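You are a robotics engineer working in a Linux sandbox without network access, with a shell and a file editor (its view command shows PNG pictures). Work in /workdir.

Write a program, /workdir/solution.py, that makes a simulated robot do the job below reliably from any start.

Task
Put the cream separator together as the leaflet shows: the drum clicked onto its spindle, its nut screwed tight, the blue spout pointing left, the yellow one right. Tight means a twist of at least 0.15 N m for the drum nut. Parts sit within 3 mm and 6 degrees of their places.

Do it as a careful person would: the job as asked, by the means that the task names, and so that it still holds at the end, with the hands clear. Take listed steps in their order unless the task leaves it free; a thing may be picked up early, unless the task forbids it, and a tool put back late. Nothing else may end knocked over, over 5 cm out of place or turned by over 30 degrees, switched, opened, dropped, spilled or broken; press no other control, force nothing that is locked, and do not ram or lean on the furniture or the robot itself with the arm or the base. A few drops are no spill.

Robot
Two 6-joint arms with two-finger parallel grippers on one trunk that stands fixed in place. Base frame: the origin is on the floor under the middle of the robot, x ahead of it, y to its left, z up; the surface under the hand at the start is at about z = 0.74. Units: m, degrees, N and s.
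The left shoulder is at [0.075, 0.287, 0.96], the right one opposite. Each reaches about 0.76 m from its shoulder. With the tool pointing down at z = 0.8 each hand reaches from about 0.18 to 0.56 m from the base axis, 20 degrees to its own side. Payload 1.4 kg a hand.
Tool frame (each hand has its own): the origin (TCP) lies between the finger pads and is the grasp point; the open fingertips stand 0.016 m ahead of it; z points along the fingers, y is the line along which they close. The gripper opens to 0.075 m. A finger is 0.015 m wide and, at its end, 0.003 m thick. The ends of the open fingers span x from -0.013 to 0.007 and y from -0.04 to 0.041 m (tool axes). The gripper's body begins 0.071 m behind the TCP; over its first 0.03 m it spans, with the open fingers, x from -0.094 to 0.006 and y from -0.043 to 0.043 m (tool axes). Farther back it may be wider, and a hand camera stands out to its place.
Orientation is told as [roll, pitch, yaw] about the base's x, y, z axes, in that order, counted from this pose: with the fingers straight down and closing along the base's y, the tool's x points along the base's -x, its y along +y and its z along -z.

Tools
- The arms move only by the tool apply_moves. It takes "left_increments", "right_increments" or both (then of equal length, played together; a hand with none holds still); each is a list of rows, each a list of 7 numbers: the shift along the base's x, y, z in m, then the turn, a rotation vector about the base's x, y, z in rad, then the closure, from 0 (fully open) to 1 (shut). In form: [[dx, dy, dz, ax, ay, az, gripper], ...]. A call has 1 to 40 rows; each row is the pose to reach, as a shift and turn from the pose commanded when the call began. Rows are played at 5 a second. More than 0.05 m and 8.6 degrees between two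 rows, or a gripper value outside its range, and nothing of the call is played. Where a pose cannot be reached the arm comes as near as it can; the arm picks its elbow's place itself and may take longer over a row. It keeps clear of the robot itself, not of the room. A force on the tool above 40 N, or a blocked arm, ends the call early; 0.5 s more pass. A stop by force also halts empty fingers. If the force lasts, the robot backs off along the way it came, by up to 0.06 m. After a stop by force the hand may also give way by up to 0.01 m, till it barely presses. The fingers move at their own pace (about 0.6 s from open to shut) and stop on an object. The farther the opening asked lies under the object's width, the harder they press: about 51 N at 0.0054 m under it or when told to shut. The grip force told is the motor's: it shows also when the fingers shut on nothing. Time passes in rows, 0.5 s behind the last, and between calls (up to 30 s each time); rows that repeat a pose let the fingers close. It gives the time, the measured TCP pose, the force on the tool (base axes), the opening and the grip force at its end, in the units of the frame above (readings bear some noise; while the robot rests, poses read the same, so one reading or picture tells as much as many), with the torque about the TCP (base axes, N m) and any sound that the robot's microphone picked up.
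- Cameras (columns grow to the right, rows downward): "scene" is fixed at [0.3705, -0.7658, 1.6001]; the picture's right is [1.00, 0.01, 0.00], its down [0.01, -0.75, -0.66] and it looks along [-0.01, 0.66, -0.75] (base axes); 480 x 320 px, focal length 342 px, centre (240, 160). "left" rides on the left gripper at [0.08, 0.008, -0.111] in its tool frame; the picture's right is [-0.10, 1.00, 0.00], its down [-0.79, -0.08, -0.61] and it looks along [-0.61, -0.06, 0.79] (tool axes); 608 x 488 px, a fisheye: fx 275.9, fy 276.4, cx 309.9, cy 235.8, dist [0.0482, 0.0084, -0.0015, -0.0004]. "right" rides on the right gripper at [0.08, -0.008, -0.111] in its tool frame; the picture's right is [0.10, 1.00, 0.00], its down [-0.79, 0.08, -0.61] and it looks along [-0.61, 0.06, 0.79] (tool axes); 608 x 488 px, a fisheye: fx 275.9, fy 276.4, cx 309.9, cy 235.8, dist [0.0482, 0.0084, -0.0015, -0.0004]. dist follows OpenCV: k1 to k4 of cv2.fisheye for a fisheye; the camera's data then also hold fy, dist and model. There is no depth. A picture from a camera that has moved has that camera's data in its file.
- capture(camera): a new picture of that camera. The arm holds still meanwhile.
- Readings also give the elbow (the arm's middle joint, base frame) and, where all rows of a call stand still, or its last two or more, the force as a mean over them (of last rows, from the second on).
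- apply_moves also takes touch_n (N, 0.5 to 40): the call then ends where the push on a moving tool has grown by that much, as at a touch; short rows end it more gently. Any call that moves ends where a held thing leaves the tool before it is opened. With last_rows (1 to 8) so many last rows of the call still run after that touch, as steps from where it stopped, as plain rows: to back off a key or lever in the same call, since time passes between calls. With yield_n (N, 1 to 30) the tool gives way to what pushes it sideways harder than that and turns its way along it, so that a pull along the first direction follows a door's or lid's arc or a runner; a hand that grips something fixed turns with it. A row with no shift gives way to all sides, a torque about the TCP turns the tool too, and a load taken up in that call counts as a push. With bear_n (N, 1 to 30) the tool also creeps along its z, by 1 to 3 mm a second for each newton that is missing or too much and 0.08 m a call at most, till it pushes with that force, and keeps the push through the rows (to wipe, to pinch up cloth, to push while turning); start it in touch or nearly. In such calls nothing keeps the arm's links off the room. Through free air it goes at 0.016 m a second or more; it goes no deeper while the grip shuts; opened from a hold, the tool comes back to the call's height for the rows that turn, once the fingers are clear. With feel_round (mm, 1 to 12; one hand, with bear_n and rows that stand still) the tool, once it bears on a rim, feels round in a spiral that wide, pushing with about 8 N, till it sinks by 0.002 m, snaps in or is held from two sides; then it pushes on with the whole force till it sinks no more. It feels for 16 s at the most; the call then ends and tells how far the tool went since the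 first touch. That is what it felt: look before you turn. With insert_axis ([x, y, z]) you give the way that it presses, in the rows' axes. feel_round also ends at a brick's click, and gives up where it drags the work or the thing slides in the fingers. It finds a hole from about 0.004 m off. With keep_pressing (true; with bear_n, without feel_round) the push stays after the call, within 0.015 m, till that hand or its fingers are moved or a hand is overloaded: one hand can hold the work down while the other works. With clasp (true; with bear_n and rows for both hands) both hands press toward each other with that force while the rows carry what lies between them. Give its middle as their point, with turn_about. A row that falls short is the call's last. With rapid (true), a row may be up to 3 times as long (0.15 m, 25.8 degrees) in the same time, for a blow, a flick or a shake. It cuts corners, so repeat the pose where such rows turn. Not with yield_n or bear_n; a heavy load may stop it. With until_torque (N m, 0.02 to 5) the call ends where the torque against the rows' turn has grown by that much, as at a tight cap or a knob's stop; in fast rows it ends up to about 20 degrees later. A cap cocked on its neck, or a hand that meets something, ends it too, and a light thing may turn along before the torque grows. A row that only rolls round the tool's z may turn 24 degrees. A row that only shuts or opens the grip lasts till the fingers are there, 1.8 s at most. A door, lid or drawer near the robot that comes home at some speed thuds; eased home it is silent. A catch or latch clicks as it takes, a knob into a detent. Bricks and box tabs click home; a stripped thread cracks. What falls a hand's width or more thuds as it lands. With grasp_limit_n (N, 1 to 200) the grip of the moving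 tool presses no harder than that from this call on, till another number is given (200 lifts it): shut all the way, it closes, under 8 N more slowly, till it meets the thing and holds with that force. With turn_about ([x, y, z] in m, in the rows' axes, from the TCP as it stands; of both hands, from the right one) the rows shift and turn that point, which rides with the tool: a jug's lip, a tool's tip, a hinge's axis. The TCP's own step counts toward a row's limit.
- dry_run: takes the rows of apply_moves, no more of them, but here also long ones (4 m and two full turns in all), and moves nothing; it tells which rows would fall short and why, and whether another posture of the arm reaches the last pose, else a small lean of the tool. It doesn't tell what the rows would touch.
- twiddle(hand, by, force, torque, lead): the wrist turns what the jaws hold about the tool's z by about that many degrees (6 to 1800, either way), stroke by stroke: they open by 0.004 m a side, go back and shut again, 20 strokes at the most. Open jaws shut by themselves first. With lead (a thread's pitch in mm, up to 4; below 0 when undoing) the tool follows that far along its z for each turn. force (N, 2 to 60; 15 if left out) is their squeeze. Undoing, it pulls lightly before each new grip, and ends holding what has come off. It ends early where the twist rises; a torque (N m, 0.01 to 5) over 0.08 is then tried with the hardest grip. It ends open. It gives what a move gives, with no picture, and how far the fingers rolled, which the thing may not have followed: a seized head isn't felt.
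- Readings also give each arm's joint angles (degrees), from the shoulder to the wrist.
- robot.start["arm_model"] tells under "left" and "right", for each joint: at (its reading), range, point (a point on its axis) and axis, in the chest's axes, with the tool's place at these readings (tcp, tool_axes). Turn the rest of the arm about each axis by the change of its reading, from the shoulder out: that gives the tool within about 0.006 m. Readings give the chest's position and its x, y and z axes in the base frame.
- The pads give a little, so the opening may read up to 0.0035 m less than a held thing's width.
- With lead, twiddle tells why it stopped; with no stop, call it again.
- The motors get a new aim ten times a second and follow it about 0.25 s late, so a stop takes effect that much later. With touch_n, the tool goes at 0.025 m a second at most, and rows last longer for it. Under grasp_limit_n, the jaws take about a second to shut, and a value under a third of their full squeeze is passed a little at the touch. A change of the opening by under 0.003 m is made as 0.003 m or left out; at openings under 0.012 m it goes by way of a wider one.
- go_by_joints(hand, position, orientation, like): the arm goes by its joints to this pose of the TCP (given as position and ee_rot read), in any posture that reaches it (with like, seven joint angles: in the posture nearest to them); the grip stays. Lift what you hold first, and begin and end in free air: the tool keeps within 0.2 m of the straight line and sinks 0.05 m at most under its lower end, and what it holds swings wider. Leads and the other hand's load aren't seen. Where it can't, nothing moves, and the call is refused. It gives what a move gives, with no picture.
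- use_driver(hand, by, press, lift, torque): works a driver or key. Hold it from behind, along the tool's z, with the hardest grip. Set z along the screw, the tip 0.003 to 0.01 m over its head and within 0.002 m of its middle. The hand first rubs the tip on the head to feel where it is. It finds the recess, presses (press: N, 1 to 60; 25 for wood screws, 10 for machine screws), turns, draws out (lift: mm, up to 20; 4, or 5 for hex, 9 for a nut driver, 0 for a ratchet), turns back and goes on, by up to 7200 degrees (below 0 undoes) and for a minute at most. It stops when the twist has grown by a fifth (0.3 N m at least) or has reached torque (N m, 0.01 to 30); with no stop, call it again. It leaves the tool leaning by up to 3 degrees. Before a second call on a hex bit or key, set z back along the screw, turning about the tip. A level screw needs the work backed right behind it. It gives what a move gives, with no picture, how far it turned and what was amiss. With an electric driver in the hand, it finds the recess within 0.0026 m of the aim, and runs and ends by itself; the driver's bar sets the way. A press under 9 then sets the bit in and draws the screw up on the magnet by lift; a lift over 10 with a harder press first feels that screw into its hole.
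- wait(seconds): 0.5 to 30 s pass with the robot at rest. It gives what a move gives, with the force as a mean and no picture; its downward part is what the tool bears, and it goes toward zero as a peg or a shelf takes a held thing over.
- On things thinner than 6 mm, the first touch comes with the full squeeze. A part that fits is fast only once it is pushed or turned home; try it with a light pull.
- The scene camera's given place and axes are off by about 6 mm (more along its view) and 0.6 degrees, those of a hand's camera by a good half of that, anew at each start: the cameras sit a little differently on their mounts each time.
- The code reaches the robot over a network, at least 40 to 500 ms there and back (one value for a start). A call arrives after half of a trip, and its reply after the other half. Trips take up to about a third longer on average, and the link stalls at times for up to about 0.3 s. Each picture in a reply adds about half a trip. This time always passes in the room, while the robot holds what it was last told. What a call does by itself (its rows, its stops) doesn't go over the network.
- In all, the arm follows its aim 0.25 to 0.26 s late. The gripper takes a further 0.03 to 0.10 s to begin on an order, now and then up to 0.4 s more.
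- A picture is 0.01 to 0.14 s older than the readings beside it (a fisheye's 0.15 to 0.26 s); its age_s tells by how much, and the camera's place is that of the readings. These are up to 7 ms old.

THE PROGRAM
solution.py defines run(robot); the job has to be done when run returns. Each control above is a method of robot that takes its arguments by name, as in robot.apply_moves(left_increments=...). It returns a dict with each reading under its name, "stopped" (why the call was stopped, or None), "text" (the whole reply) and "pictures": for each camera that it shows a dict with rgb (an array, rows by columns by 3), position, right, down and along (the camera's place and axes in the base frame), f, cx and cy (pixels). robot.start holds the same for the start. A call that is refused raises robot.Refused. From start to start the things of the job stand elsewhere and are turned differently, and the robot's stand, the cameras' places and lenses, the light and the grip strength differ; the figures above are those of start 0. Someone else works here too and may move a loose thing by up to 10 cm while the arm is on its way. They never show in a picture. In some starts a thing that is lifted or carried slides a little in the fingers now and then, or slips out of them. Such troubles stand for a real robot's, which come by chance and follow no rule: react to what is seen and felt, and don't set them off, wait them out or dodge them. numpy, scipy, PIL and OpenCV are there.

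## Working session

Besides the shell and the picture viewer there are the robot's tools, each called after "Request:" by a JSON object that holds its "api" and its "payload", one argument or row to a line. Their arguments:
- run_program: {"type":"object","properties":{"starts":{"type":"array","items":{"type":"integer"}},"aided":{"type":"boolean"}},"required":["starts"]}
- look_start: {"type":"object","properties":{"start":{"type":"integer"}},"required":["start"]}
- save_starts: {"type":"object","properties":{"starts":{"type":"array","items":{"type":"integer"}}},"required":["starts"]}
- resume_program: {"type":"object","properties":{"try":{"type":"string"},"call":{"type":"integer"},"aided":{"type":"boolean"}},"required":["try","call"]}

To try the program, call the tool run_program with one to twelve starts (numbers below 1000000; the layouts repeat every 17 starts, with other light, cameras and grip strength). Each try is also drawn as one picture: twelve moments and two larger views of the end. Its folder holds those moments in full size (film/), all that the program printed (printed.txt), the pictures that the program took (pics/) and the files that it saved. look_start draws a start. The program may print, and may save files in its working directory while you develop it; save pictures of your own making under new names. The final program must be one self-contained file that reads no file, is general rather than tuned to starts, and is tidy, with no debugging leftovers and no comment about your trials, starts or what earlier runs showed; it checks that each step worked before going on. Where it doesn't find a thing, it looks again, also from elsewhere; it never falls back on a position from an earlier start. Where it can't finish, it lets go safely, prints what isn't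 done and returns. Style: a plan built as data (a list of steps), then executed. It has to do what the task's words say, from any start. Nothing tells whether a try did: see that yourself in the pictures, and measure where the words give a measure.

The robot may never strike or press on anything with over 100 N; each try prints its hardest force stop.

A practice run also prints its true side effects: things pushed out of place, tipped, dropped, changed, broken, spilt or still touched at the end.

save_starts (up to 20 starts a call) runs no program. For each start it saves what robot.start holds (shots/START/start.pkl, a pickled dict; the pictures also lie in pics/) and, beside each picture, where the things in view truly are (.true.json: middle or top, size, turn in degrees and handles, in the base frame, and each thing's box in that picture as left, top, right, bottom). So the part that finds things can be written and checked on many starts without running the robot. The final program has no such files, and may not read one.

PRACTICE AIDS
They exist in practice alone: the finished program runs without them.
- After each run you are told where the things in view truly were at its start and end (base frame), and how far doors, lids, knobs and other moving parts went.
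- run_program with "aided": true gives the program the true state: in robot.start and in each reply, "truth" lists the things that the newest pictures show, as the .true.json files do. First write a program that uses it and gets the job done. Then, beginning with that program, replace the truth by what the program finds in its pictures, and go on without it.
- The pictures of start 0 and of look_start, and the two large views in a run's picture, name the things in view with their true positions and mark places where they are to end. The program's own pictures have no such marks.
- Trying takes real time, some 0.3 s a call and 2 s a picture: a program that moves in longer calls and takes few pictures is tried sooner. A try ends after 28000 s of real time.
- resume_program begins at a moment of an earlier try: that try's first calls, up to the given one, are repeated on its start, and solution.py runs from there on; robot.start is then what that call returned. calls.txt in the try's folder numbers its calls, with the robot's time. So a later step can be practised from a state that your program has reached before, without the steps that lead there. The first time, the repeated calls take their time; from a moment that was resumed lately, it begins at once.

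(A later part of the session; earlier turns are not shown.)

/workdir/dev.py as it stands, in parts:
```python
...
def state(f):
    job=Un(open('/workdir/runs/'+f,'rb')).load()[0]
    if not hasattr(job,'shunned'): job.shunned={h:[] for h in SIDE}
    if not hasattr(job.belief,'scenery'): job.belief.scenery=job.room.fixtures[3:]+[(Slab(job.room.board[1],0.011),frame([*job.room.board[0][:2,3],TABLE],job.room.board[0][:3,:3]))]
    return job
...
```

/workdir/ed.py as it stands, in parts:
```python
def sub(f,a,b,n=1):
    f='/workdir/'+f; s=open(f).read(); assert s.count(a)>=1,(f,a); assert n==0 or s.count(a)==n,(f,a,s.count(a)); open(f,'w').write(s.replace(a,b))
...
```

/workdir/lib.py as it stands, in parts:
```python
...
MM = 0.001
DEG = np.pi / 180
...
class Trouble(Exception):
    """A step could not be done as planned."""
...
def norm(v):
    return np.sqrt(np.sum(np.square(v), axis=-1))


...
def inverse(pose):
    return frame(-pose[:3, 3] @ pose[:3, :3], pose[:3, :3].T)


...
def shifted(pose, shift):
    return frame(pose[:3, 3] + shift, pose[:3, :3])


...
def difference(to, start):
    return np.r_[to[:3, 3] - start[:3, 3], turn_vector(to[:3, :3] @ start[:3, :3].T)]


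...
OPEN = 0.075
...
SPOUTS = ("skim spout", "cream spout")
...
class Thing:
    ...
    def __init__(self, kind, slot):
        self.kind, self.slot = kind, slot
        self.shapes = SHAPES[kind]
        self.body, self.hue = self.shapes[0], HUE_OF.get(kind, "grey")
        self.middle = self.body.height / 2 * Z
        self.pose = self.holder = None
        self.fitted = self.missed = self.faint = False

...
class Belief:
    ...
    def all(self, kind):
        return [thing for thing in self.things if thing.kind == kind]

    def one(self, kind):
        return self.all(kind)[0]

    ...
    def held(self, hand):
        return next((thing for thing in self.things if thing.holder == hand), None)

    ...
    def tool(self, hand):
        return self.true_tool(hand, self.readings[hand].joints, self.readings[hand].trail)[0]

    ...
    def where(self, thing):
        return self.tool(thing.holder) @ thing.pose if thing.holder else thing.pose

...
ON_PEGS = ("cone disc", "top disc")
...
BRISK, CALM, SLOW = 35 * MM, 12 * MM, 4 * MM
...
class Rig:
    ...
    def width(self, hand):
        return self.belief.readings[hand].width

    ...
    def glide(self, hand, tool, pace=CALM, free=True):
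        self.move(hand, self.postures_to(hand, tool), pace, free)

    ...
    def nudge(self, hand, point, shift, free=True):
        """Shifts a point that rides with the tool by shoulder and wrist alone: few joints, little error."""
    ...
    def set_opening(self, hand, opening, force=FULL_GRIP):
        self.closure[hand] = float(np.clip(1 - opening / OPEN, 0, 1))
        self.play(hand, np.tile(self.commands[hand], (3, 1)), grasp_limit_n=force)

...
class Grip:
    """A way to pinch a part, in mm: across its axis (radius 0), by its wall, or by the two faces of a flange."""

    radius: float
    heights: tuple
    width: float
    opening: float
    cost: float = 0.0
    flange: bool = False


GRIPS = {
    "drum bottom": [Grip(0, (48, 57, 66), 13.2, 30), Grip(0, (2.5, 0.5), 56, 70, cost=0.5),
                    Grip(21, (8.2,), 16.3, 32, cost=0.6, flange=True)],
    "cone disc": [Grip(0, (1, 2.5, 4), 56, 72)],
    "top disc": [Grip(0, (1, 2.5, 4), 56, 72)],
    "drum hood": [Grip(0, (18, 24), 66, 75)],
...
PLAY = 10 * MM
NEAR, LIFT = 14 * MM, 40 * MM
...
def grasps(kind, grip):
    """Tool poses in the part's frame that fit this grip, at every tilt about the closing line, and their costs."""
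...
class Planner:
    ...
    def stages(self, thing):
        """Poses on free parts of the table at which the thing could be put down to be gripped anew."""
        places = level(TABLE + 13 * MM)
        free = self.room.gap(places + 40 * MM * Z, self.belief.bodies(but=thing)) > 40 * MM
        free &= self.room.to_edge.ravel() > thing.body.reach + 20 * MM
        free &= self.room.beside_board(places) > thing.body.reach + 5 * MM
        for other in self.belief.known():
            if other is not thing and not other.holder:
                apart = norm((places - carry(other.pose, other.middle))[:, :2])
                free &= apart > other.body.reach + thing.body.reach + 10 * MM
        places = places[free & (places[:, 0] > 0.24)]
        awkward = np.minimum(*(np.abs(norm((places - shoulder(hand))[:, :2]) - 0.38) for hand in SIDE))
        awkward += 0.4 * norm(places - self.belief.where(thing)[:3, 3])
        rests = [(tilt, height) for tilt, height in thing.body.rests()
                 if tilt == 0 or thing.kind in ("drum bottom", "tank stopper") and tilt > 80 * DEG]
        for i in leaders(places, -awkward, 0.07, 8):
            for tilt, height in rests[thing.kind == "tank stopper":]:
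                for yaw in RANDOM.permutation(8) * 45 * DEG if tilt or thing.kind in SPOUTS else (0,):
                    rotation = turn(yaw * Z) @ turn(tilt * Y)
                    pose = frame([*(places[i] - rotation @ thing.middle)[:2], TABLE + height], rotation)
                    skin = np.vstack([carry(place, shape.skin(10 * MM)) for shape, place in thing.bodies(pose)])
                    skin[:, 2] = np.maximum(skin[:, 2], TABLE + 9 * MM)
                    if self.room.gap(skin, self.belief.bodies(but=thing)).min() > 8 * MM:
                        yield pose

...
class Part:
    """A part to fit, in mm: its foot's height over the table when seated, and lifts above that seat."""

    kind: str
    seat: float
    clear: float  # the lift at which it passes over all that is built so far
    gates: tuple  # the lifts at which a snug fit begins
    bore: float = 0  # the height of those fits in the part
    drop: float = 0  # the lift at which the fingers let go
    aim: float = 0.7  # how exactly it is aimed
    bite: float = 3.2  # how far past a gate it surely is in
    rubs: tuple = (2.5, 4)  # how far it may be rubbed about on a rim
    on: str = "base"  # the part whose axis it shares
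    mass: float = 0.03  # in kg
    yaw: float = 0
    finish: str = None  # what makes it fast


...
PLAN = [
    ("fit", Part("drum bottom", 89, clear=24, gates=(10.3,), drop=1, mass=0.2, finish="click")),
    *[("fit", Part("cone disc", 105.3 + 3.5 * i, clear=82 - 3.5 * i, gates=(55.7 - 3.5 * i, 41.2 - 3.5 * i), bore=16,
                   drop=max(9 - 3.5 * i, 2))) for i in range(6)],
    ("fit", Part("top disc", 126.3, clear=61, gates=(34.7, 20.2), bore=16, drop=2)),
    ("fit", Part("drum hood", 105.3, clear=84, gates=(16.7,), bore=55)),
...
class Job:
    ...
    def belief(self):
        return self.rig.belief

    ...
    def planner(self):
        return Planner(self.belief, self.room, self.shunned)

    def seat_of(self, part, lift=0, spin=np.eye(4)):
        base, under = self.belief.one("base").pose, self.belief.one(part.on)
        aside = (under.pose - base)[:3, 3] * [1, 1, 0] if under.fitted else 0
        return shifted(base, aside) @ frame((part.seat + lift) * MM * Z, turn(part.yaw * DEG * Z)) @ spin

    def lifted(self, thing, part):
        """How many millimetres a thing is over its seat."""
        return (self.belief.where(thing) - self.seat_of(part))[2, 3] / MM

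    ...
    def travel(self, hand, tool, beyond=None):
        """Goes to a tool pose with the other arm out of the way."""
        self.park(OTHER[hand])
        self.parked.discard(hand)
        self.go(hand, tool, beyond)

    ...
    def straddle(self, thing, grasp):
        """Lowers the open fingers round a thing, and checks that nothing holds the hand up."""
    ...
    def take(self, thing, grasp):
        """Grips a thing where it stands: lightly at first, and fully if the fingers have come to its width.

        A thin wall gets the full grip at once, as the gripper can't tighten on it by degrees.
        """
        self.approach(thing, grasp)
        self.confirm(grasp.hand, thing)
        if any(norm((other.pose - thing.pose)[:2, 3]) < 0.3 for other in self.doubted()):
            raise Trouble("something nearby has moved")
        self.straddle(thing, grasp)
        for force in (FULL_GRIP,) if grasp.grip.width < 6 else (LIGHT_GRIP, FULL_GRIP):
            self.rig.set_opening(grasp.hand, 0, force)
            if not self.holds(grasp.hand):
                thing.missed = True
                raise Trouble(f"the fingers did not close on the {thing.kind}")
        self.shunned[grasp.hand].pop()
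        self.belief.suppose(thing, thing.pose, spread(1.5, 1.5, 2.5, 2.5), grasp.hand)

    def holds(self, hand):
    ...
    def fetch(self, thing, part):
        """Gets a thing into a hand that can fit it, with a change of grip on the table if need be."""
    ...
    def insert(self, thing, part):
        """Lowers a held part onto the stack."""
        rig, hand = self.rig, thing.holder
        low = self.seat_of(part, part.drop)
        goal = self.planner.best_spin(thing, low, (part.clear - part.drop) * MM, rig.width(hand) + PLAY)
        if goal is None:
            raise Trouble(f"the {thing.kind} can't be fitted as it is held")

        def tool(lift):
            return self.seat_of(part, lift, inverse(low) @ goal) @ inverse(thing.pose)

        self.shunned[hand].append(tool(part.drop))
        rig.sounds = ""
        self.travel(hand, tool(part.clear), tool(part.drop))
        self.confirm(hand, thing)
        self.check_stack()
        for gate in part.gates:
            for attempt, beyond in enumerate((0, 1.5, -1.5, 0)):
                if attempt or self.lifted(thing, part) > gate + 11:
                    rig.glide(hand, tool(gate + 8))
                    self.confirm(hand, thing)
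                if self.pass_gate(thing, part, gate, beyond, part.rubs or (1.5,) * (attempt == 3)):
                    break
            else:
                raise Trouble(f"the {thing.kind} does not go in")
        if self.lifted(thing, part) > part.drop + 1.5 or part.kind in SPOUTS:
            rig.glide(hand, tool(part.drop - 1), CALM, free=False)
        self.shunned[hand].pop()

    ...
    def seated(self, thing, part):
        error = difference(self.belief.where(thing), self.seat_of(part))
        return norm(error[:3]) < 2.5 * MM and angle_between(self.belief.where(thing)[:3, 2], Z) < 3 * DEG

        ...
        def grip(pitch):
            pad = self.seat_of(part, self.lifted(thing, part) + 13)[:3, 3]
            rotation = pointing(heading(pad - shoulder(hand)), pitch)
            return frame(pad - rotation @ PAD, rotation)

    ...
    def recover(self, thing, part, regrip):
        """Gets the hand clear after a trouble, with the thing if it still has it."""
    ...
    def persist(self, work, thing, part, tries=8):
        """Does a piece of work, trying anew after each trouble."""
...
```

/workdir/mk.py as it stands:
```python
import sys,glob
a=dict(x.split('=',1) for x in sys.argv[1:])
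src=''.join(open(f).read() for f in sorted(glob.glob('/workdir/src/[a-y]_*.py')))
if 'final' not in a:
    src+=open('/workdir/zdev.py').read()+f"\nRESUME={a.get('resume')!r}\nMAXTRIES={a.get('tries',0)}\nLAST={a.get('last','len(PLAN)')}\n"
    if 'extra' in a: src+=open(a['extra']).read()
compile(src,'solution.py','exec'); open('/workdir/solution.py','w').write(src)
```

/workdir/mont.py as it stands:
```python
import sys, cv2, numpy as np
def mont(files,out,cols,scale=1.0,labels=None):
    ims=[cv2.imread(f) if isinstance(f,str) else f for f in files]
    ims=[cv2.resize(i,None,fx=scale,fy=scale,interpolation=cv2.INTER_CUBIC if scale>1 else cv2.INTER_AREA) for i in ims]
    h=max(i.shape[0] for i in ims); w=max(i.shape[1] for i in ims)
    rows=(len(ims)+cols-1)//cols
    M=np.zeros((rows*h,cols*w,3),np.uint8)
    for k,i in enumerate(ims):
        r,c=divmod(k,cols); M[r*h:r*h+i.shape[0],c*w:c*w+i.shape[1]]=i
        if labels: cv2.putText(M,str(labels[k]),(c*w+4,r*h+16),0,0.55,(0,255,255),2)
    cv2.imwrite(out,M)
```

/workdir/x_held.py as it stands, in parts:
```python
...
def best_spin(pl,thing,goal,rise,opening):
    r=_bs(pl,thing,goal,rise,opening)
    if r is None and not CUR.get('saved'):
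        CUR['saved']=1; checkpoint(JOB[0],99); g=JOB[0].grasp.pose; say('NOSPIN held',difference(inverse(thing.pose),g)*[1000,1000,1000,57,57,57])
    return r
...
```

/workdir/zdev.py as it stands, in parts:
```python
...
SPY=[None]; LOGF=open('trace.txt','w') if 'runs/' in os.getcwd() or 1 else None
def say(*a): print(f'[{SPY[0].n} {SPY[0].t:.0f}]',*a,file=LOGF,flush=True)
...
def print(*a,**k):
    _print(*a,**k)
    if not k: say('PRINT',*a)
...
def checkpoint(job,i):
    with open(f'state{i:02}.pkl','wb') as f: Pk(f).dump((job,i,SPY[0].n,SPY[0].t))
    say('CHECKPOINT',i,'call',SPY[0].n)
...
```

```bash
cd /workdir && for f in runs/0[4-6]*/printed.txt; do grep -v "assembled" $f | sed "s|^|$(basename $(dirname $f)) |" | cut -c1-150 | uniq -c; done | grep -v "disc can't be fitted" | tail -120
```

```text
      1 052_start46   File "solution.py", line 1139, in weigh
      1 052_start46     qualities = sweep(belief, pictures, [thing], np.inf)[:, 0]
      1 052_start46                 ~~~~~~~~~~~~~~~~~~~~~~~~~~~~~~~~~~~~~~~~^^^^^^
      1 052_start46 IndexError: too many indices for array: array is 1-dimensional, but 2 were indexed
      1 054_start37 float chamber: the float chamber is not where it was
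      1 054_start40 drum hood: the drum hood is not where it was
      1 054_start43 drum bottom: the drum bottom is not where it was
      1 054_start43 cream spout: the cream spout is not where it was
      8 054_start45 drum nut: the right arm was stopped: out of reach
      1 054_start45 TROUBLE the drum nut failed 8 times
      1 054_start46 drum bottom: the drum bottom is not where it was
      1 054_start47 skim spout: the skim spout is not where it was
      1 055_start45 Traceback (most recent call last):
      1 055_start45   File "<frozen runpy>", line 203, in _run_module_as_main
      1 055_start45   File "<frozen runpy>", line 88, in _run_code
      1 055_start45     got = runpy.run_path("solution.py")["run"](Robot())
      1 055_start45   File "solution.py", line 2583, in run
      1 055_start45     checkpoint(job,i); getattr(job,PLAN[i][0])(PLAN[i][1])
      1 055_start45                        ~~~~~~~~~~~~~~~~~~~~~~~^^^^^^^^^^^^
      1 055_start45   File "solution.py", line 2416, in fit
      1 055_start45     self.persist(self.assemble, thing, part)
      1 055_start45     ~~~~~~~~~~~~^^^^^^^^^^^^^^^^^^^^^^^^^^^^
      1 055_start45   File "solution.py", line 2491, in g
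      1 055_start45     r=f(self,*a,**k)
      1 055_start45   File "solution.py", line 2405, in persist
      1 055_start45     work(thing, part)
      1 055_start45     ~~~~^^^^^^^^^^^^^
      1 055_start45   File "solution.py", line 2346, in assemble
      1 055_start45     self.release(thing, part)
      1 055_start45     ~~~~~~~~~~~~^^^^^^^^^^^^^
      1 055_start45   File "solution.py", line 2602, in rel2
      1 055_start45     t=job.belief.tool(hand); c=job.seat_of(part)[:3,3]
      1 055_start45   File "solution.py", line 713, in tool
      1 055_start45     return self.true_tool(hand, self.readings[hand].joints, self.readings[hand].trail)[0]
      1 055_start45                                 ~~~~~~~~~~~~~^^^^^^
      1 055_start45 KeyError: None
      1 058_start49 cone disc: the cone disc does not sit right
      1 058_start49 milk tank: the left arm was stopped: stopped in row 10 (left hand): the held thing left the tool; the commanded pose is now the measured o
      1 058_start50 drum bottom: the right arm was stopped: stopped in row 6 (right hand): the held thing left the tool; the commanded pose is now the measure
      1 058_start53 milk float: the milk float is not where it was
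      1 058_start53 skim spout: the skim spout is not where it was
      1 058_start54 drum nut: the drum nut is not where it was
      1 058_start56 drum hood: the right arm was stopped: stopped in row 8 (right hand): the held thing left the tool; the commanded pose is now the measured 
      1 058_start57 drum bottom: the drum bottom is not where it was
      1 059_start61 cream spout: the cream spout is not where it was
      1 059_start62 skim spout: the skim spout is not where it was
      1 059_start63 skim spout: the skim spout is not where it was
      1 059_start65 skim spout: the left arm was stopped: stopped in row 1 (left hand): the force on the tool passed its limit at 145 N (the readings are from
      4 059_start65 skim spout: the skim spout is not where it was
      7 059_start65 cream spout: the cream spout is not where it was
      1 059_start69 drum bottom: the drum bottom is not where it was
      1 059_start70 drum nut: the drum nut is not where it was
      1 059_start70 milk float: the milk float is not where it was
      1 059_start72 float chamber: the float chamber is not where it was
      1 060_start65 t: 1064.0
      1 060_start65 left_position: [0.3534, 0.1321, 0.8594]
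      1 060_start65 left_ee_rot: [2.4, -14.0, -88.8]
      1 060_start65 left_contact_force: [-3.0, 2.6, 0.6]
      1 060_start65 left_ft_torque: [-0.17, -0.02, -0.06]
      1 060_start65 left_width: 0.0353
      1 060_start65 left_grip_force: 0.1
      1 060_start65 left_joint angles: [30.8, 16.2, 0.0, 113.2, 40.9, 79.5, -56.8]
      1 060_start65 left_elbow: [0.141, 0.2521, 1.213]
      1 060_start65 right_position: [0.2216, -0.5103, 1.0294]
      1 060_start65 right_ee_rot: [-1.1, -13.7, -55.1]
      1 060_start65 right_contact_force: [-0.2, -0.4, -0.8]
      1 060_start65 right_ft_torque: [0.02, -0.01, -0.04]
      1 060_start65 right_width: 0.0399
      1 060_start65 right_grip_force: 0.0
      1 060_start65 right_joint angles: [-51.8, -3.4, 0.0, 95.8, 74.0, 91.9, 3.1]
      1 060_start65 right_elbow: [0.063, -0.303, 1.224]
      1 060_start65 left joints allow a turn about the tool's z of: [60.0, -180.0]
      1 060_start65 chest position: [0.0001, 0.0, 0.96]
      1 060_start65 chest axes: [[1.0, 0.0, 0.0], [0.0, 1.0, 0.0], [0.0, 0.0, 1.0]]
      1 060_start65 {'name': 'skim spout', 'centre': [0.353, 0.069, 0.852], 'size': [0.188, 0.11, 0.05], 'yaw': 93.0, 'tilt': 0, 'foot_top_z': [0.827, 0.877]}
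      1 060_start65 {'name': 'cream spout', 'centre': [0.355, -0.01, 0.896], 'size': [0.188, 0.11, 0.05], 'yaw': -90.0, 'tilt': 0, 'foot_top_z': [0.871, 0.921
      1 060_start65 left {'name': 'skim spout', 'centre': [0.353, 0.069, 0.852], 'size': [0.188, 0.11, 0.05], 'yaw': 93.0, 'tilt': 0, 'foot_top_z': [0.827, 0.
      1 060_start65 left {'name': 'cream spout', 'centre': [0.355, -0.01, 0.896], 'size': [0.188, 0.11, 0.05], 'yaw': -90.0, 'tilt': 0, 'foot_top_z': [0.871, 
      1 061_start65 t: 1064.8
      1 061_start65 left_position: [0.3531, 0.1368, 0.8619]
      1 061_start65 left_ee_rot: [2.4, -12.9, -88.7]
      1 061_start65 left_contact_force: [0.5, 1.0, -0.1]
      1 061_start65 left_mean force: [-3.21, 15.24, 19.12]
      1 061_start65 left_ft_torque: [0.04, 0.02, 0.0]
      1 061_start65 left_width: 0.0255
      1 061_start65 left_grip_force: 0.0
      1 061_start65 left_joint angles: [30.5, 16.0, 0.0, 112.8, 42.2, 80.3, -57.1]
      1 061_start65 left_elbow: [0.14, 0.253, 1.2141]
      1 061_start65 right_position: [0.2214, -0.5104, 1.0293]
      1 061_start65 right_ee_rot: [-1.1, -13.6, -55.1]
      1 061_start65 right_contact_force: [0.6, 0.3, -1.2]
      1 061_start65 right_mean force: [-0.4, 0.36, -0.33]
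      1 061_start65 right_ft_torque: [-0.01, -0.04, -0.01]
      1 061_start65 right_width: 0.0399
      1 061_start65 right_grip_force: 0.1
      1 061_start65 right_joint angles: [-51.8, -3.4, 0.0, 95.8, 74.0, 91.9, 3.1]
      1 061_start65 right_elbow: [0.063, -0.3032, 1.224]
      1 061_start65 left joints allow a turn about the tool's z of: [60.0, -180.0]
      1 061_start65 chest position: [0.0001, 0.0, 0.96]
      1 061_start65 chest axes: [[1.0, 0.0, 0.0], [0.0, 1.0, 0.0], [0.0, 0.0, 1.0]]
      1 061_start65 stops so far: 1, the hardest at 145 N
      1 061_start65 stopped in row 1 (left hand): the force on the tool passed its limit at 145 N (the readings are from after the stop); the commanded pose i
      1 061_start65 {'name': 'skim spout', 'centre': [0.345, 0.067, 0.853], 'size': [0.188, 0.11, 0.05], 'yaw': 106.0, 'tilt': 3, 'foot_top_z': [0.822, 0.884]
      1 061_start65 {'name': 'cream spout', 'centre': [0.369, -0.005, 0.901], 'size': [0.188, 0.11, 0.05], 'yaw': -67.0, 'tilt': 3, 'foot_top_z': [0.87, 0.932
      1 061_start65 left {'name': 'skim spout', 'centre': [0.345, 0.067, 0.853], 'size': [0.188, 0.11, 0.05], 'yaw': 106.0, 'tilt': 3, 'foot_top_z': [0.822, 0
      1 061_start65 left {'name': 'cream spout', 'centre': [0.369, -0.005, 0.901], 'size': [0.188, 0.11, 0.05], 'yaw': -67.0, 'tilt': 3, 'foot_top_z': [0.87, 
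      1 062_start56 skim spout: the skim spout is not where it was
      1 062_start58 milk float: the milk float is not where it was
      1 062_start59 drum bottom: the hand does not get down to the drum bottom
      1 062_start59 drum bottom: the right arm was stopped: stopped in row 10 (right hand): the held thing left the tool; the commanded pose is now the measur
      1 062_start59 milk tank: the milk tank does not sit right
      1 062_start65 drum nut: the drum nut is not where it was
      1 063_start73 milk float: the milk float is not where it was
      1 063_start78 drum bottom: the drum bottom is not where it was
      1 063_start81 Stopped: the cone disc failed 8 times. Not done: fit the cone disc, fit the cone disc, fit the cone disc, fit the cone disc, fit the cone 
      1 063_start83 cone disc: the cone disc does not sit right
      1 063_start84 drum nut: the hand does not get down to the drum nut
      1 064_start81 cone disc: the cone disc is not where it was
      1 064_start81 TROUBLE the cone disc failed 8 times
```

```bash
cd /workdir && grep -l "left the tool" runs/*/printed.txt runs/*/trace.txt 2>/dev/null | xargs grep -h -H "left the tool" | cut -c1-130 | grep -v "NOTE" | sort | uniq | head -40; grep -n "NOTE" runs/0[3-6]*/trace.txt | grep -v "left the tool\|heard\|allow a turn" | cut -c1-200 | head
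```

```text
runs/048_start17/printed.txt:drum nut: the right arm was stopped: stopped in row 6 (right hand): the held thing left the tool; the
runs/048_start17/trace.txt:[299 637] PRINT drum nut: the right arm was stopped: stopped in row 6 (right hand): the held thing left
runs/050_start42/printed.txt:drum hood: the right arm was stopped: stopped in row 8 (right hand): the held thing left the tool; th
runs/050_start42/trace.txt:[291 590] PRINT drum hood: the right arm was stopped: stopped in row 8 (right hand): the held thing lef
runs/058_start49/printed.txt:milk tank: the left arm was stopped: stopped in row 10 (left hand): the held thing left the tool; the
runs/058_start49/trace.txt:[592 1276] PRINT milk tank: the left arm was stopped: stopped in row 10 (left hand): the held thing lef
runs/058_start50/printed.txt:drum bottom: the right arm was stopped: stopped in row 6 (right hand): the held thing left the tool; 
runs/058_start50/trace.txt:[53 152] PRINT drum bottom: the right arm was stopped: stopped in row 6 (right hand): the held thing le
runs/058_start56/printed.txt:drum hood: the right arm was stopped: stopped in row 8 (right hand): the held thing left the tool; th
runs/058_start56/trace.txt:[272 588] PRINT drum hood: the right arm was stopped: stopped in row 8 (right hand): the held thing lef
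runs/062_start59/printed.txt:drum bottom: the right arm was stopped: stopped in row 10 (right hand): the held thing left the tool;
runs/062_start59/trace.txt:[86 210] PRINT drum bottom: the right arm was stopped: stopped in row 10 (right hand): the held thing l
runs/030_start6/trace.txt:4:[455 1113] NOTE left hand out of reach, approached as far as the arm can: row 9 (row 9: the arm would meet the robot's body; short by 0.004 m and 0.0 degrees)
runs/036_start1/trace.txt:361:[585 1227] NOTE stops so far: 1 | stopped in row 10 (right hand): the arm was blocked; the commanded pose is now the measured one
runs/036_start1/trace.txt:362:[586 1228] NOTE stops so far: 1
runs/036_start1/trace.txt:364:[587 1230] NOTE stops so far: 1
runs/036_start1/trace.txt:367:[590 1234] NOTE stops so far: 1
runs/036_start1/trace.txt:370:[592 1236] NOTE stops so far: 1
runs/036_start1/trace.txt:372:[593 1238] NOTE stops so far: 1
runs/036_start1/trace.txt:374:[594 1240] NOTE stops so far: 1
runs/036_start1/trace.txt:376:[595 1242] NOTE stops so far: 1
runs/036_start1/trace.txt:378:[596 1244] NOTE stops so far: 1
```

```bash
cd /workdir && cp -r src src_bak7 && cat ed.py && cat > /tmp/e1.py <<'E'
import sys; sys.path.insert(0,'/workdir')
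from ed import *
sub(I,'''    drop: float = 0  # the lift at which the fingers let go
''','''    drop: float = 0  # the lift at which the fingers let go
    leeway: float = 0  # how much higher that may be, for a part that slides down by itself
''')
sub(I,'''drop=max(9 - 3.5 * i, 2))) for i in range(6)],''','''drop=max(9 - 3.5 * i, 2), leeway=9)) for i in range(6)],''')
sub(I,'''bore=16, drop=2)),''','''bore=16, drop=2, leeway=9)),''')
sub(I,'''        low = self.seat_of(part, part.drop)
        goal = self.planner.best_spin(thing, low, (part.clear - part.drop) * MM, rig.width(hand) + PLAY)
        if goal is None:
            raise Trouble(f"the {thing.kind} can't be fitted as it is held")
''','''        for drop in part.drop + np.arange(0, part.leeway + 1, 3):
            low = self.seat_of(part, drop)
            goal = self.planner.best_spin(thing, low, (part.clear - drop) * MM, rig.width(hand) + PLAY)
            if goal is not None:
                break
        else:
            raise Trouble(f"the {thing.kind} can't be fitted as it is held")
''')
sub(I,'''        self.shunned[hand].append(tool(part.drop))
        rig.sounds = ""
        self.travel(hand, tool(part.clear), tool(part.drop))''','''        self.shunned[hand].append(tool(drop))
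        rig.sounds = ""
        self.travel(hand, tool(part.clear), tool(drop))''')
sub(I,'''        if self.lifted(thing, part) > part.drop + 1.5 or part.kind in SPOUTS:
            rig.glide(hand, tool(part.drop - 1), CALM, free=False)''','''        if self.lifted(thing, part) > drop + 1.5 or part.kind in SPOUTS:
            rig.glide(hand, tool(drop - 1), CALM, free=False)''')
sub(I,'''        error = difference(self.belief.where(thing), self.seat_of(part))
        return norm(error[:3])''','''        """Whether a thing is in its place, or so far down the spindle that it can only slide there."""
        error = difference(self.belief.where(thing), self.seat_of(part))
        if part.leeway:
            return norm(error[:2]) < 3 * MM and -2.5 < self.lifted(thing, part) < part.leeway
        return norm(error[:3])''')
sub(I,'''        self.straddle(thing, grasp)
        for force in''','''        self.straddle(thing, grasp)
        if grasp.grip.dip:
            self.rig.nudge(grasp.hand, self.belief.tool(grasp.hand)[:3, 3], -grasp.grip.dip * MM * Z, free=False)
        for force in''')
sub(I,'''        self.shunned[grasp.hand].pop()
        self.belief.suppose''','''        self.shunned[grasp.hand].pop()
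        thing.taken_at = thing.pose
        self.belief.suppose''')
sub(D,'''self.pose = self.holder = None''','''self.pose = self.holder = self.taken_at = None''')
sub(H,'''    flange: bool = False
''','''    flange: bool = False
    dip: float = 0  # how much lower the hand aims at last, so that the fingertips rest on the table
''')
sub(H,'''

GRIPS = {''','''

DISC_GRIPS = [Grip(0, (1, 2.5, 4), 56, 72), Grip(0, (8.5, 9.5, 10.5), 56, 72, cost=3, dip=4)]
GRIPS = {''')
sub(H,'''    "cone disc": [Grip(0, (1, 2.5, 4), 56, 72)],
    "top disc": [Grip(0, (1, 2.5, 4), 56, 72)],''','''    "cone disc": DISC_GRIPS,
    "top disc": DISC_GRIPS,''')
sub(H,'''        """Poses on free parts of the table at which the thing could be put down to be gripped anew."""
''','''        """Poses on free parts of the table at which a thing could be put down; a held disc goes back on its peg."""
        if thing.kind in ON_PEGS:
            yield from (shifted(thing.taken_at, height * MM * Z) for height in (0, 3, 6) if thing.holder)
            return
''')
E
python3 /tmp/e1.py && cat x_held.py; cat > /tmp/t1.py <<'E'
import sys; sys.path.insert(0,'/workdir')
from dev import *
job=state('064_start81/state99.pkl')
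t=job.belief.held('left'); part=PLAN[2][1]
print(job.belief.where(t)[:3]*[1,1,1,1000], job.rig.width('left'))
for d in (0,3,6,9):
    g=job.planner.best_spin(t,job.seat_of(part,part.drop+d),(part.clear-part.drop-d)*MM,job.rig.width('left')+PLAY)
    print(d,g is not None)
for g in DISC_GRIPS:
    P,c=grasps('cone disc',g); print(len(P),[(round(np.arctan2(p[2,0],-p[2,2])/-DEG),round(x,1)) for p,x in zip(P,c)])
E
python3 /tmp/t1.py
```

```text
def sub(f,a,b,n=1):
    f='/workdir/'+f; s=open(f).read(); assert s.count(a)>=1,(f,a); assert n==0 or s.count(a)==n,(f,a,s.count(a)); open(f,'w').write(s.replace(a,b))
def between(f,a,b,new):
    f='/workdir/'+f; s=open(f).read(); assert s.count(a)==1,(f,a,s.count(a)); i=s.index(a); j=s.index(b,i) if b else len(s); open(f,'w').write(s[:i]+new+s[j:])
A,B_,C,D,E_,F,G,H,I=['src/'+x+'.py' for x in 'a_geometry b_shapes c_picture d_belief e_room f_finding g_rig h_planning i_job'.split()]

_bs=Planner.best_spin
def best_spin(pl,thing,goal,rise,opening):
    r=_bs(pl,thing,goal,rise,opening)
    if r is None and not CUR.get('saved'):
        CUR['saved']=1; checkpoint(JOB[0],99); g=JOB[0].grasp.pose; say('NOSPIN held',difference(inverse(thing.pose),g)*[1000,1000,1000,57,57,57])
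    return r
Planner.best_spin=best_spin
[[  0.99  -0.01  -0.14 406.95]
 [ -0.01   0.99  -0.1  132.92]
 [  0.14   0.1    0.98 929.19]] 0.0536
0 False
3 False
6 True
9 True
108 [(-170, np.float64(1.5)), (-160, np.float64(1.5)), (-150, np.float64(1.5)), (-140, np.float64(1.5)), (-130, np.float64(1.5)), (-120, np.float64(1.5)), (-110, np.float64(1.5)), (-100, np.float64(1.5)), (-90, np.float64(1.5)), (-80, np.float64(1.5)), (-70, np.float64(1.5)), (-60, np.float64(1.4)), (-50, np.float64(1.3)), (-40, np.float64(1.1)), (-30, np.float64(0.8)), (-20, np.float64(0.5)), (-10, np.float64(0.2)), (0, np.float64(0.1)), (10, np.float64(0.0)), (20, np.float64(0.0)), (30, np.float64(0.2)), (40, np.float64(0.4)), (50, np.float64(0.7)), (60, np.float64(1.0)), (70, np.float64(1.2)), (80, np.float64(1.4)), (90, np.float64(1.4)), (100, np.float64(1.5)), (110, np.float64(1.5)), (120, np.float64(1.5)), (130, np.float64(1.5)), (140, np.float64(1.5)), (150, np.float64(1.5)), (160, np.float64(1.5)), (170, np.float64(1.5)), (180, np.float64(1.5)), (-170, np.float64(1.6)), (-160, np.float64(1.6)), (-150, np.float64(1.6)), (-140, np.float64(1.6)), (-130, np.float64(1.6)), (-120, np.float64(1.6)), (-110, np.float64(1.6)), (-100, np.float64(1.6)), (-90, np.float64(1.6)), (-80, np.float64(1.6)), (-70, np.float64(1.6)), (-60, np.float64(1.5)), (-50, np.float64(1.4)), (-40, np.float64(1.2)), (-30, np.float64(0.9)), (-20, np.float64(0.6)), (-10, np.float64(0.4)), (0, np.float64(0.2)), (10, np.float64(0.1)), (20, np.float64(0.2)), (30, np.float64(0.3)), (40, np.float64(0.5)), (50, np.float64(0.8)), (60, np.float64(1.1)), (70, np.float64(1.3)), (80, np.float64(1.5)), (90, np.float64(1.6)), (100, np.float64(1.6)), (110, np.float64(1.6)), (120, np.float64(1.6)), (130, np.float64(1.6)), (140, np.float64(1.6)),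 (150, np.float64(1.6)), (160, np.float64(1.6)), (170, np.float64(1.6)), (180, np.float64(1.6)), (-170, np.float64(1.7)), (-160, np.float64(1.7)), (-150, np.float64(1.7)), (-140, np.float64(1.7)), (-130, np.float64(1.7)), (-120, np.float64(1.7)), (-110, np.float64(1.7)), (-100, np.float64(1.7)), (-90, np.float64(1.7)), (-80, np.float64(1.7)), (-70, np.float64(1.7)), (-60, np.float64(1.6)), (-50, np.float64(1.5)), (-40, np.float64(1.3)), (-30, np.float64(1.0)), (-20, np.float64(0.7)), (-10, np.float64(0.5)), (0, np.float64(0.3)), (10, np.float64(0.2)), (20, np.float64(0.3)), (30, np.float64(0.4)), (40, np.float64(0.6)), (50, np.float64(0.9)), (60, np.float64(1.2)), (70, np.float64(1.4)), (80, np.float64(1.6)), (90, np.float64(1.7)), (100, np.float64(1.7)), (110, np.float64(1.7)), (120, np.float64(1.7)), (130, np.float64(1.7)), (140, np.float64(1.7)), (150, np.float64(1.7)), (160, np.float64(1.7)), (170, np.float64(1.7)), (180, np.float64(1.7))]
108 [(-170, np.float64(4.5)), (-160, np.float64(4.5)), (-150, np.float64(4.5)), (-140, np.float64(4.5)), (-130, np.float64(4.5)), (-120, np.float64(4.5)), (-110, np.float64(4.5)), (-100, np.float64(4.5)), (-90, np.float64(4.5)), (-80, np.float64(4.5)), (-70, np.float64(4.5)), (-60, np.float64(4.4)), (-50, np.float64(4.3)), (-40, np.float64(4.1)), (-30, np.float64(3.8)), (-20, np.float64(3.5)), (-10, np.float64(3.2)), (0, np.float64(3.1)), (10, np.float64(3.0)), (20, np.float64(3.0)), (30, np.float64(3.2)), (40, np.float64(3.4)), (50, np.float64(3.7)), (60, np.float64(4.0)), (70, np.float64(4.2)), (80, np.float64(4.4)), (90, np.float64(4.4)), (100, np.float64(4.5)), (110, np.float64(4.5)), (120, np.float64(4.5)), (130, np.float64(4.5)), (140, np.float64(4.5)), (150, np.float64(4.5)), (160, np.float64(4.5)), (170, np.float64(4.5)), (180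, np.float64(4.5)), (-170, np.float64(4.6)), (-160, np.float64(4.6)), (-150, np.float64(4.6)), (-140, np.float64(4.6)), (-130, np.float64(4.6)), (-120, np.float64(4.6)), (-110, np.float64(4.6)), (-100, np.float64(4.6)), (-90, np.float64(4.6)), (-80, np.float64(4.6)), (-70, np.float64(4.6)), (-60, np.float64(4.5)), (-50, np.float64(4.4)), (-40, np.float64(4.2)), (-30, np.float64(3.9)), (-20, np.float64(3.6)), (-10, np.float64(3.4)), (0, np.float64(3.2)), (10, np.float64(3.1)), (20, np.float64(3.2)), (30, np.float64(3.3)), (40, np.float64(3.5)), (50, np.float64(3.8)), (60, np.float64(4.1)), (70, np.float64(4.3)), (80, np.float64(4.5)), (90, np.float64(4.6)), (100, np.float64(4.6)), (110, np.float64(4.6)), (120, np.float64(4.6)), (130, np.float64(4.6)), (140, np.float64(4.6)), (150, np.float64(4.6)), (160, np.float64(4.6)), (170, np.float64(4.6)), (180, np.float64(4.6)), (-170, np.float64(4.7)), (-160, np.float64(4.7)), (-150, np.float64(4.7)), (-140, np.float64(4.7)), (-130, np.float64(4.7)), (-120, np.float64(4.7)), (-110, np.float64(4.7)), (-100, np.float64(4.7)), (-90, np.float64(4.7)), (-80, np.float64(4.7)), (-70, np.float64(4.7)), (-60, np.float64(4.6)), (-50, np.float64(4.5)), (-40, np.float64(4.3)), (-30, np.float64(4.0)), (-20, np.float64(3.7)), (-10, np.float64(3.5)), (0, np.float64(3.3)), (10, np.float64(3.2)), (20, np.float64(3.3)), (30, np.float64(3.4)), (40, np.float64(3.6)), (50, np.float64(3.9)), (60, np.float64(4.2)), (70, np.float64(4.4)), (80, np.float64(4.6)), (90, np.float64(4.7)), (100, np.float64(4.7)), (110, np.float64(4.7)), (120, np.float64(4.7)), (130, np.float64(4.7)), (140, np.float64(4.7)), (150, np.float64(4.7)), (160, np.float64(4.7)), (170, np.float64(4.7)), (180, np.float64(4.7))]
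```

```bash
cd /workdir && cat > x_drop.py <<'E'

def before(job):
    for n,i in enumerate((2,3,4)):
        part=PLAN[i][1]; thing=[t for t in job.belief.all(part.kind) if not t.fitted][0]
        checkpoint(job,50+i)
        job.fetch(thing,part); hand=thing.holder
        for st in list(job.planner.stages(job.belief.one('milk float')))[n:]:
            g=job.planner.best_spin(thing,shifted(st,(30+20*n)*MM*Z),LIFT,OPEN)
            if g is not None: break
        job.travel(hand,g@inverse(thing.pose)); say('LETGO',g[:3,3]*1000)
        job.rig.set_opening(hand,OPEN)
        job.recover(thing,part,False)
        job.persist(job.assemble,thing,part); thing.fitted=True
    return 5
E
python3 mk.py last=5 resume=064_start81/state02.pkl extra=x_drop.py
```

```text
(no output)
```

Request:
{"api": "resume_program", "payload": {
  "try": "064_start81",
  "call": 97,
  "aided": true
}}

```text
start 81: the program ran to its end; ended at 659 s after 200 calls; force stops 0; side effects: none; picture: runs/065_start81/film.png
truly, at the start (base frame, m): cone disc middle [0.331, -0.146, 0.771], turned -76.0 degrees; cone disc middle [0.352, -0.231, 0.771], turned -76.0 degrees; cone disc middle [0.373, -0.317, 0.771], turned -76.0 degrees; cone disc middle [0.416, -0.124, 0.771], turned -76.0 degrees; cone disc middle [0.437, -0.21, 0.771], turned -76.0 degrees; cone disc middle [0.459, -0.295, 0.771], turned -76.0 degrees; top disc middle [0.501, -0.103, 0.777], turned -76.0 degrees; drum hood middle [0.313, 0.237, 0.769], turned -139.0 degrees; skim spout middle [0.297, 0.425, 0.765], turned 73.0 degrees; cream spout middle [0.49, 0.374, 0.765], turned 96.0 degrees; float chamber middle [0.689, 0.376, 0.758], turned 30.0 degrees; milk float middle [0.276, 0.134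, 0.748], turned -118.0 degrees; milk tank middle [0.687, 0.166, 0.79], turned -103.0 degrees; tank stopper middle [0.544, -0.274, 0.813], turned -76.0 degrees; drum bottom middle [0.26, 0.027, 0.784], turned -115.0 degrees; drum nut middle [0.42, 0.04, 0.751], turned -43.0 degrees
truly, at the end (base frame, m): cone disc middle [0.406, 0.13, 0.856], turned -36.0 degrees; cone disc middle [0.405, 0.13, 0.86], turned 74.0 degrees; cone disc middle [0.405, 0.13, 0.867], turned 34.0 degrees; cone disc middle [0.405, 0.13, 0.863], turned -26.0 degrees; cone disc middle [0.437, -0.21, 0.771], turned -76.0 degrees; cone disc middle [0.459, -0.295, 0.771], turned -76.0 degrees; top disc middle [0.501, -0.103, 0.777], turned -76.0 degrees; drum hood middle [0.313, 0.237, 0.769], turned -139.0 degrees; skim spout middle [0.297, 0.425, 0.765], turned 73.0 degrees; cream spout middle [0.49, 0.374, 0.765], turned 96.0 degrees; float chamber middle [0.689, 0.376, 0.758], turned 30.0 degrees; milk float middle [0.276, 0.134, 0.748], turned -118.0 degrees; milk tank middle [0.687, 0.166, 0.79], turned -103.0 degrees; tank stopper middle [0.544, -0.274, 0.813], turned -76.0 degrees; drum bottom middle [0.405, 0.13, 0.873], turned -95.0 degrees; drum nut middle [0.42, 0.04, 0.751], turned -43.0 degrees
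```

```bash
cd /workdir && cat runs/065_start81/printed.txt; grep -n "TAKE\|PRINT\|CHECK\|LETGO\|SEARCH\|found\|grip\|short of\|FORCE\|guesses" runs/065_start81/trace.txt | cut -c1-200
```

```text
1:[97 230] CHECKPOINT 52 call 97
2:[97 230] TAKE cone disc right cost0.7 w56 tilt30 h10 [ 348.1 -228.3  772.6] [ 20.8  16.4 141.8   1.9 112.9  46.7] 
5:[108 259]   short of grasp cone disc [0.3 0.4 0.1]
6:[109 262]   grip 0->55.2 14.1N limit14
7:[110 263]   grip 0->54.8 50.4N limit200
9:[114 274] LETGO [248.  32. 770.]
10:[116 278] SEARCH cone disc
14:[130 311]   guesses 0.15 3 0.61 [251.9  30.2 752.4] [0.3 7.4] ; 0.52 [254.   29.4 740. ] [0. 0.]
15:[130 311]   found [-150.2 -102.6    2.3] tilt[-0.4  1. ] yaw0
16:[130 311] TAKE cone disc left cost3.2 w56 tilt10 h17 [252.6  31.9 759.4] [ 54.4  30.6 119.9  18.5  88.8  -5.2] 
19:[137 327]   short of grasp cone disc [-0.2  0.3 -0.7]
21:[139 331]   grip 0->54.5 13.2N limit14
22:[140 333]   grip 0->54.0 50.5N limit200
37:[158 363] CHECKPOINT 53 call 158
38:[158 363] TAKE cone disc left cost0.4 w56 tilt30 h10 [ 413.1 -119.9  772.3] [49.9 55.5 73.3 21.  90.   0. ] 
41:[167 385]   short of grasp cone disc [-2.   1.3 -0.7]
42:[168 387]   grip 0->55.1 14.3N limit14
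43:[169 389]   grip 0->54.7 52.0N limit200
45:[173 397] LETGO [320.  24. 790.]
46:[175 401] SEARCH cone disc
50:[187 422]   guesses 0.15 3 0.54 [321.9  25.4 740. ] [0. 0.] ; 0.38 [319.8  25.4 754.4] [-3.4  2.7]
54:[199 448]   guesses 0.03 3 0.72 [321.9  25.4 740. ] [0. 0.] ; 0.56 [322.   25.4 740. ] [0. 0.]
55:[199 448]   found [ -82.3 -106.3   -0.3] tilt[-0.1  0.9] yaw0
56:[199 448] TAKE cone disc left cost3.5 w56 tilt10 h18 [321.4  28.2 757.9] [ 47.   38.4 106.1  26.4  84.  -32.3] 
59:[207 468]   short of grasp cone disc [ 0.4 -0.3  0.8]
61:[209 472]   grip 0->55.0 14.5N limit14
62:[210 474]   grip 0->54.5 51.2N limit200
76:[227 503] CHECKPOINT 54 call 227
77:[227 503] TAKE cone disc right cost0.5 w56 tilt30 h9 [ 369.8 -318.5  771.2] [ -8.4  17.6 141.2  -2.9  72.2 -34.6] 
80:[236 528]   short of grasp cone disc [-0.3  0.7  0.2]
81:[237 531]   grip 0->55.0 13.6N limit14
82:[238 532]   grip 0->54.4 51.3N limit200
84:[242 541] LETGO [240. -40. 810.]
85:[244 546] SEARCH cone disc
89:[258 578]   guesses 0.15 3 0.55 [242.5 -37.8 740. ] [0. 0.]
93:[270 603]   guesses 0.03 3 0.70 [242.5 -37.8 740. ] [0. 0.] ; 0.55 [242.5 -37.5 740. ] [0. 0.]
94:[270 603]   found [-161.6 -169.4    0.1] tilt[0.2 0.7] yaw0
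95:[270 603] TAKE cone disc left cost3.8 w56 tilt10 h18 [242.6 -34.9 758.5] [ 62.2  39.1 104.5  26.9  84.9 -27.3] 
98:[278 624]   short of grasp cone disc [ 0.2 -0.   0.2]
100:[280 628]   grip 0->55.0 13.6N limit14
101:[281 630]   grip 0->54.6 50.1N limit200
114:[297 658] CHECKPOINT 5 call 297
```

```bash
cd /workdir && cat > x_back.py <<'E'

def before(job):
    for i in (5,6,7):
        part=PLAN[i][1]; thing=[t for t in job.belief.all(part.kind) if not t.fitted][0]
        job.fetch(thing,part); hand=thing.holder
        job.travel(hand,shifted(job.belief.tool(hand),np.array([0,0.03,0.06])))
        try: job.recover(thing,part,True)
        except job.troubles as e: say('PRINT recover',e)
        say('PUTBACK',thing.holder,job.belief.where(thing)[:3,3]*1000,thing.taken_at[:3,3]*1000,[(t['name'],t['centre'],t['tilt']) for t in SPY[0].capture(camera='scene')['truth'] if 'disc' in t['name'] and t['centre'][2]<0.8])
        job.persist(job.assemble,thing,part); thing.fitted=True
    return 8
E
python3 mk.py last=8 resume=065_start81/state05.pkl extra=x_back.py
```

```text
(no output)
```

Request:
{"api": "resume_program", "payload": {
  "try": "065_start81",
  "call": 297,
  "aided": true
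}}

```text
start 81: the program ran to its end; ended at 1415 s after 361 calls; force stops 0; side effects: none; picture: runs/066_start81/film.png
truly, at the start (base frame, m): cone disc middle [0.331, -0.146, 0.771], turned -76.0 degrees; cone disc middle [0.352, -0.231, 0.771], turned -76.0 degrees; cone disc middle [0.373, -0.317, 0.771], turned -76.0 degrees; cone disc middle [0.416, -0.124, 0.771], turned -76.0 degrees; cone disc middle [0.437, -0.21, 0.771], turned -76.0 degrees; cone disc middle [0.459, -0.295, 0.771], turned -76.0 degrees; top disc middle [0.501, -0.103, 0.777], turned -76.0 degrees; drum hood middle [0.313, 0.237, 0.769], turned -139.0 degrees; skim spout middle [0.297, 0.425, 0.765], turned 73.0 degrees; cream spout middle [0.49, 0.374, 0.765], turned 96.0 degrees; float chamber middle [0.689, 0.376, 0.758], turned 30.0 degrees; milk float middle [0.276, 0.134, 0.748], turned -118.0 degrees; milk tank middle [0.687, 0.166, 0.79], turned -103.0 degrees; tank stopper middle [0.544, -0.274, 0.813], turned -76.0 degrees; drum bottom middle [0.26, 0.027, 0.784], turned -115.0 degrees; drum nut middle [0.42, 0.04, 0.751], turned -43.0 degrees
truly, at the end (base frame, m): 
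cone disc: the cone disc is not where it was
cone disc: the hand does not get down to the cone disc
cone disc: the cone disc is not where it was
cone disc: the left arm was stopped: stopped in row 6 (left hand): the held thing left the tool; the commanded pose is now the measured one
cone disc: the cone disc does not sit right
top disc: the top disc does not sit right
```

```bash
cd /workdir && cp final_063.py solution.py; cat runs/066_start81/printed.txt; grep -n "TAKE\|PRINT\|CHECK\|PUTBACK\|SEARCH\|found\|FORCE" runs/066_start81/trace.txt | cut -c1-300
```

```text
cone disc: the cone disc is not where it was
cone disc: the hand does not get down to the cone disc
cone disc: the cone disc is not where it was
cone disc: the left arm was stopped: stopped in row 6 (left hand): the held thing left the tool; the commanded pose is now the measured one
cone disc: the cone disc does not sit right
top disc: the top disc does not sit right
1:[297 658] TAKE cone disc right cost0.5 w56 tilt30 h10 [ 433.2 -209.8  772.3] [ 14.2  27.  126.5  -3.2  92.3   3.5] 
12:[322 712] PUTBACK None [ 436.4 -207.8  762.1] [ 438.  -208.8  761.9] []
13:[322 712] TAKE cone disc right cost0.4 w56 tilt30 h9 [ 431.6 -208.6  771. ] [ 14.4  26.9 127.4  -4.4  92.2   3.6] 
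33:[350 767] PRINT cone disc: the cone disc is not where it was
34:[350 767] SEARCH cone disc
39:[364 798]   found [  0.6  -0.2 115.7] tilt[-1.5  2. ] yaw40
40:[364 798] TAKE cone disc left cost0.1 w56 tilt10 h9 [402.5 133.3 864.2] [25.6 26.2 98.1 43.4 88.  -4.3] 
44:[373 824] PRINT cone disc: the hand does not get down to the cone disc
45:[374 826] TAKE cone disc left cost0.3 w56 tilt10 h10 [402.5 132.3 864.4] [24.7 26.5 97.6 44.9 93.3 24.8] 
49:[380 841] PRINT cone disc: the cone disc is not where it was
50:[381 844] SEARCH cone disc
55:[396 874]   found [ -0.1   0.1 116.6] tilt[-0.2  0.1] yaw1
56:[396 874] TAKE cone disc left cost0.1 w56 tilt10 h9 [402.7 134.2 865.3] [ 26.9  27.8  95.3  48.2  84.6 -31.9] 
63:[411 916] PRINT cone disc: the left arm was stopped: stopped in row 6 (left hand): the held thing left the tool; the commanded pose is now the measured one
64:[413 920] SEARCH cone disc
73:[439 971]   found [  0.7  -0.6 114.6] tilt[0.1 1.3] yaw1
74:[439 971] TAKE cone disc left cost0.2 w56 tilt10 h10 [402.9 130.  864.8] [23.8 27.8 95.3 52.1 97.7 64.4] 
96:[469 1036] TAKE cone disc right cost0.4 w56 tilt30 h9 [ 454.5 -294.7  771. ] [  1.   28.7 124.1  -2.9  90.7   0.6] 
107:[494 1085] PUTBACK None [ 459.6 -291.7  762.4] [ 459.3 -294.5  762.1] []
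108:[494 1085] TAKE cone disc right cost0.4 w56 tilt30 h9 [ 454.7 -292.6  771.3] [ -0.2  28.7 124.3  -3.1  84.7  -9. ] 
126:[521 1137] PRINT cone disc: the cone disc does not sit right
127:[521 1137] SEARCH cone disc
132:[535 1166]   found [ -0.1  -0.6 117.9] tilt[-0.7  0.5] yaw50
133:[535 1166] TAKE cone disc left cost0.0 w56 tilt10 h9 [401.9 132.5 866.6] [26.1 27.2 95.9 46.  89.1 -3.8] 
155:[564 1227] TAKE top disc right cost0.5 w56 tilt30 h10 [ 496.9 -103.1  772.1] [24.5 42.5 98.1 10.2 91.7  4.1] 
166:[590 1278] PUTBACK None [ 503.3 -100.7  761.6] [ 501.7 -101.6  761.6] []
167:[590 1278] TAKE top disc right cost0.5 w56 tilt30 h10 [ 498.8 -102.4  772.1] [24.6 42.6 98.2  9.5 91.8  3.2] 
185:[617 1331] PRINT top disc: the top disc does not sit right
186:[617 1331] SEARCH top disc
191:[631 1359]   found [  0.6  -0.4 121.7] tilt[-1.1 -0.4] yaw31
192:[631 1359] TAKE top disc left cost0.0 w56 tilt10 h9 [402.4 132.7 870.4] [26.5 27.  95.3 46.8 90.2 -3. ] 
213:[658 1414] CHECKPOINT 8 call 658
```

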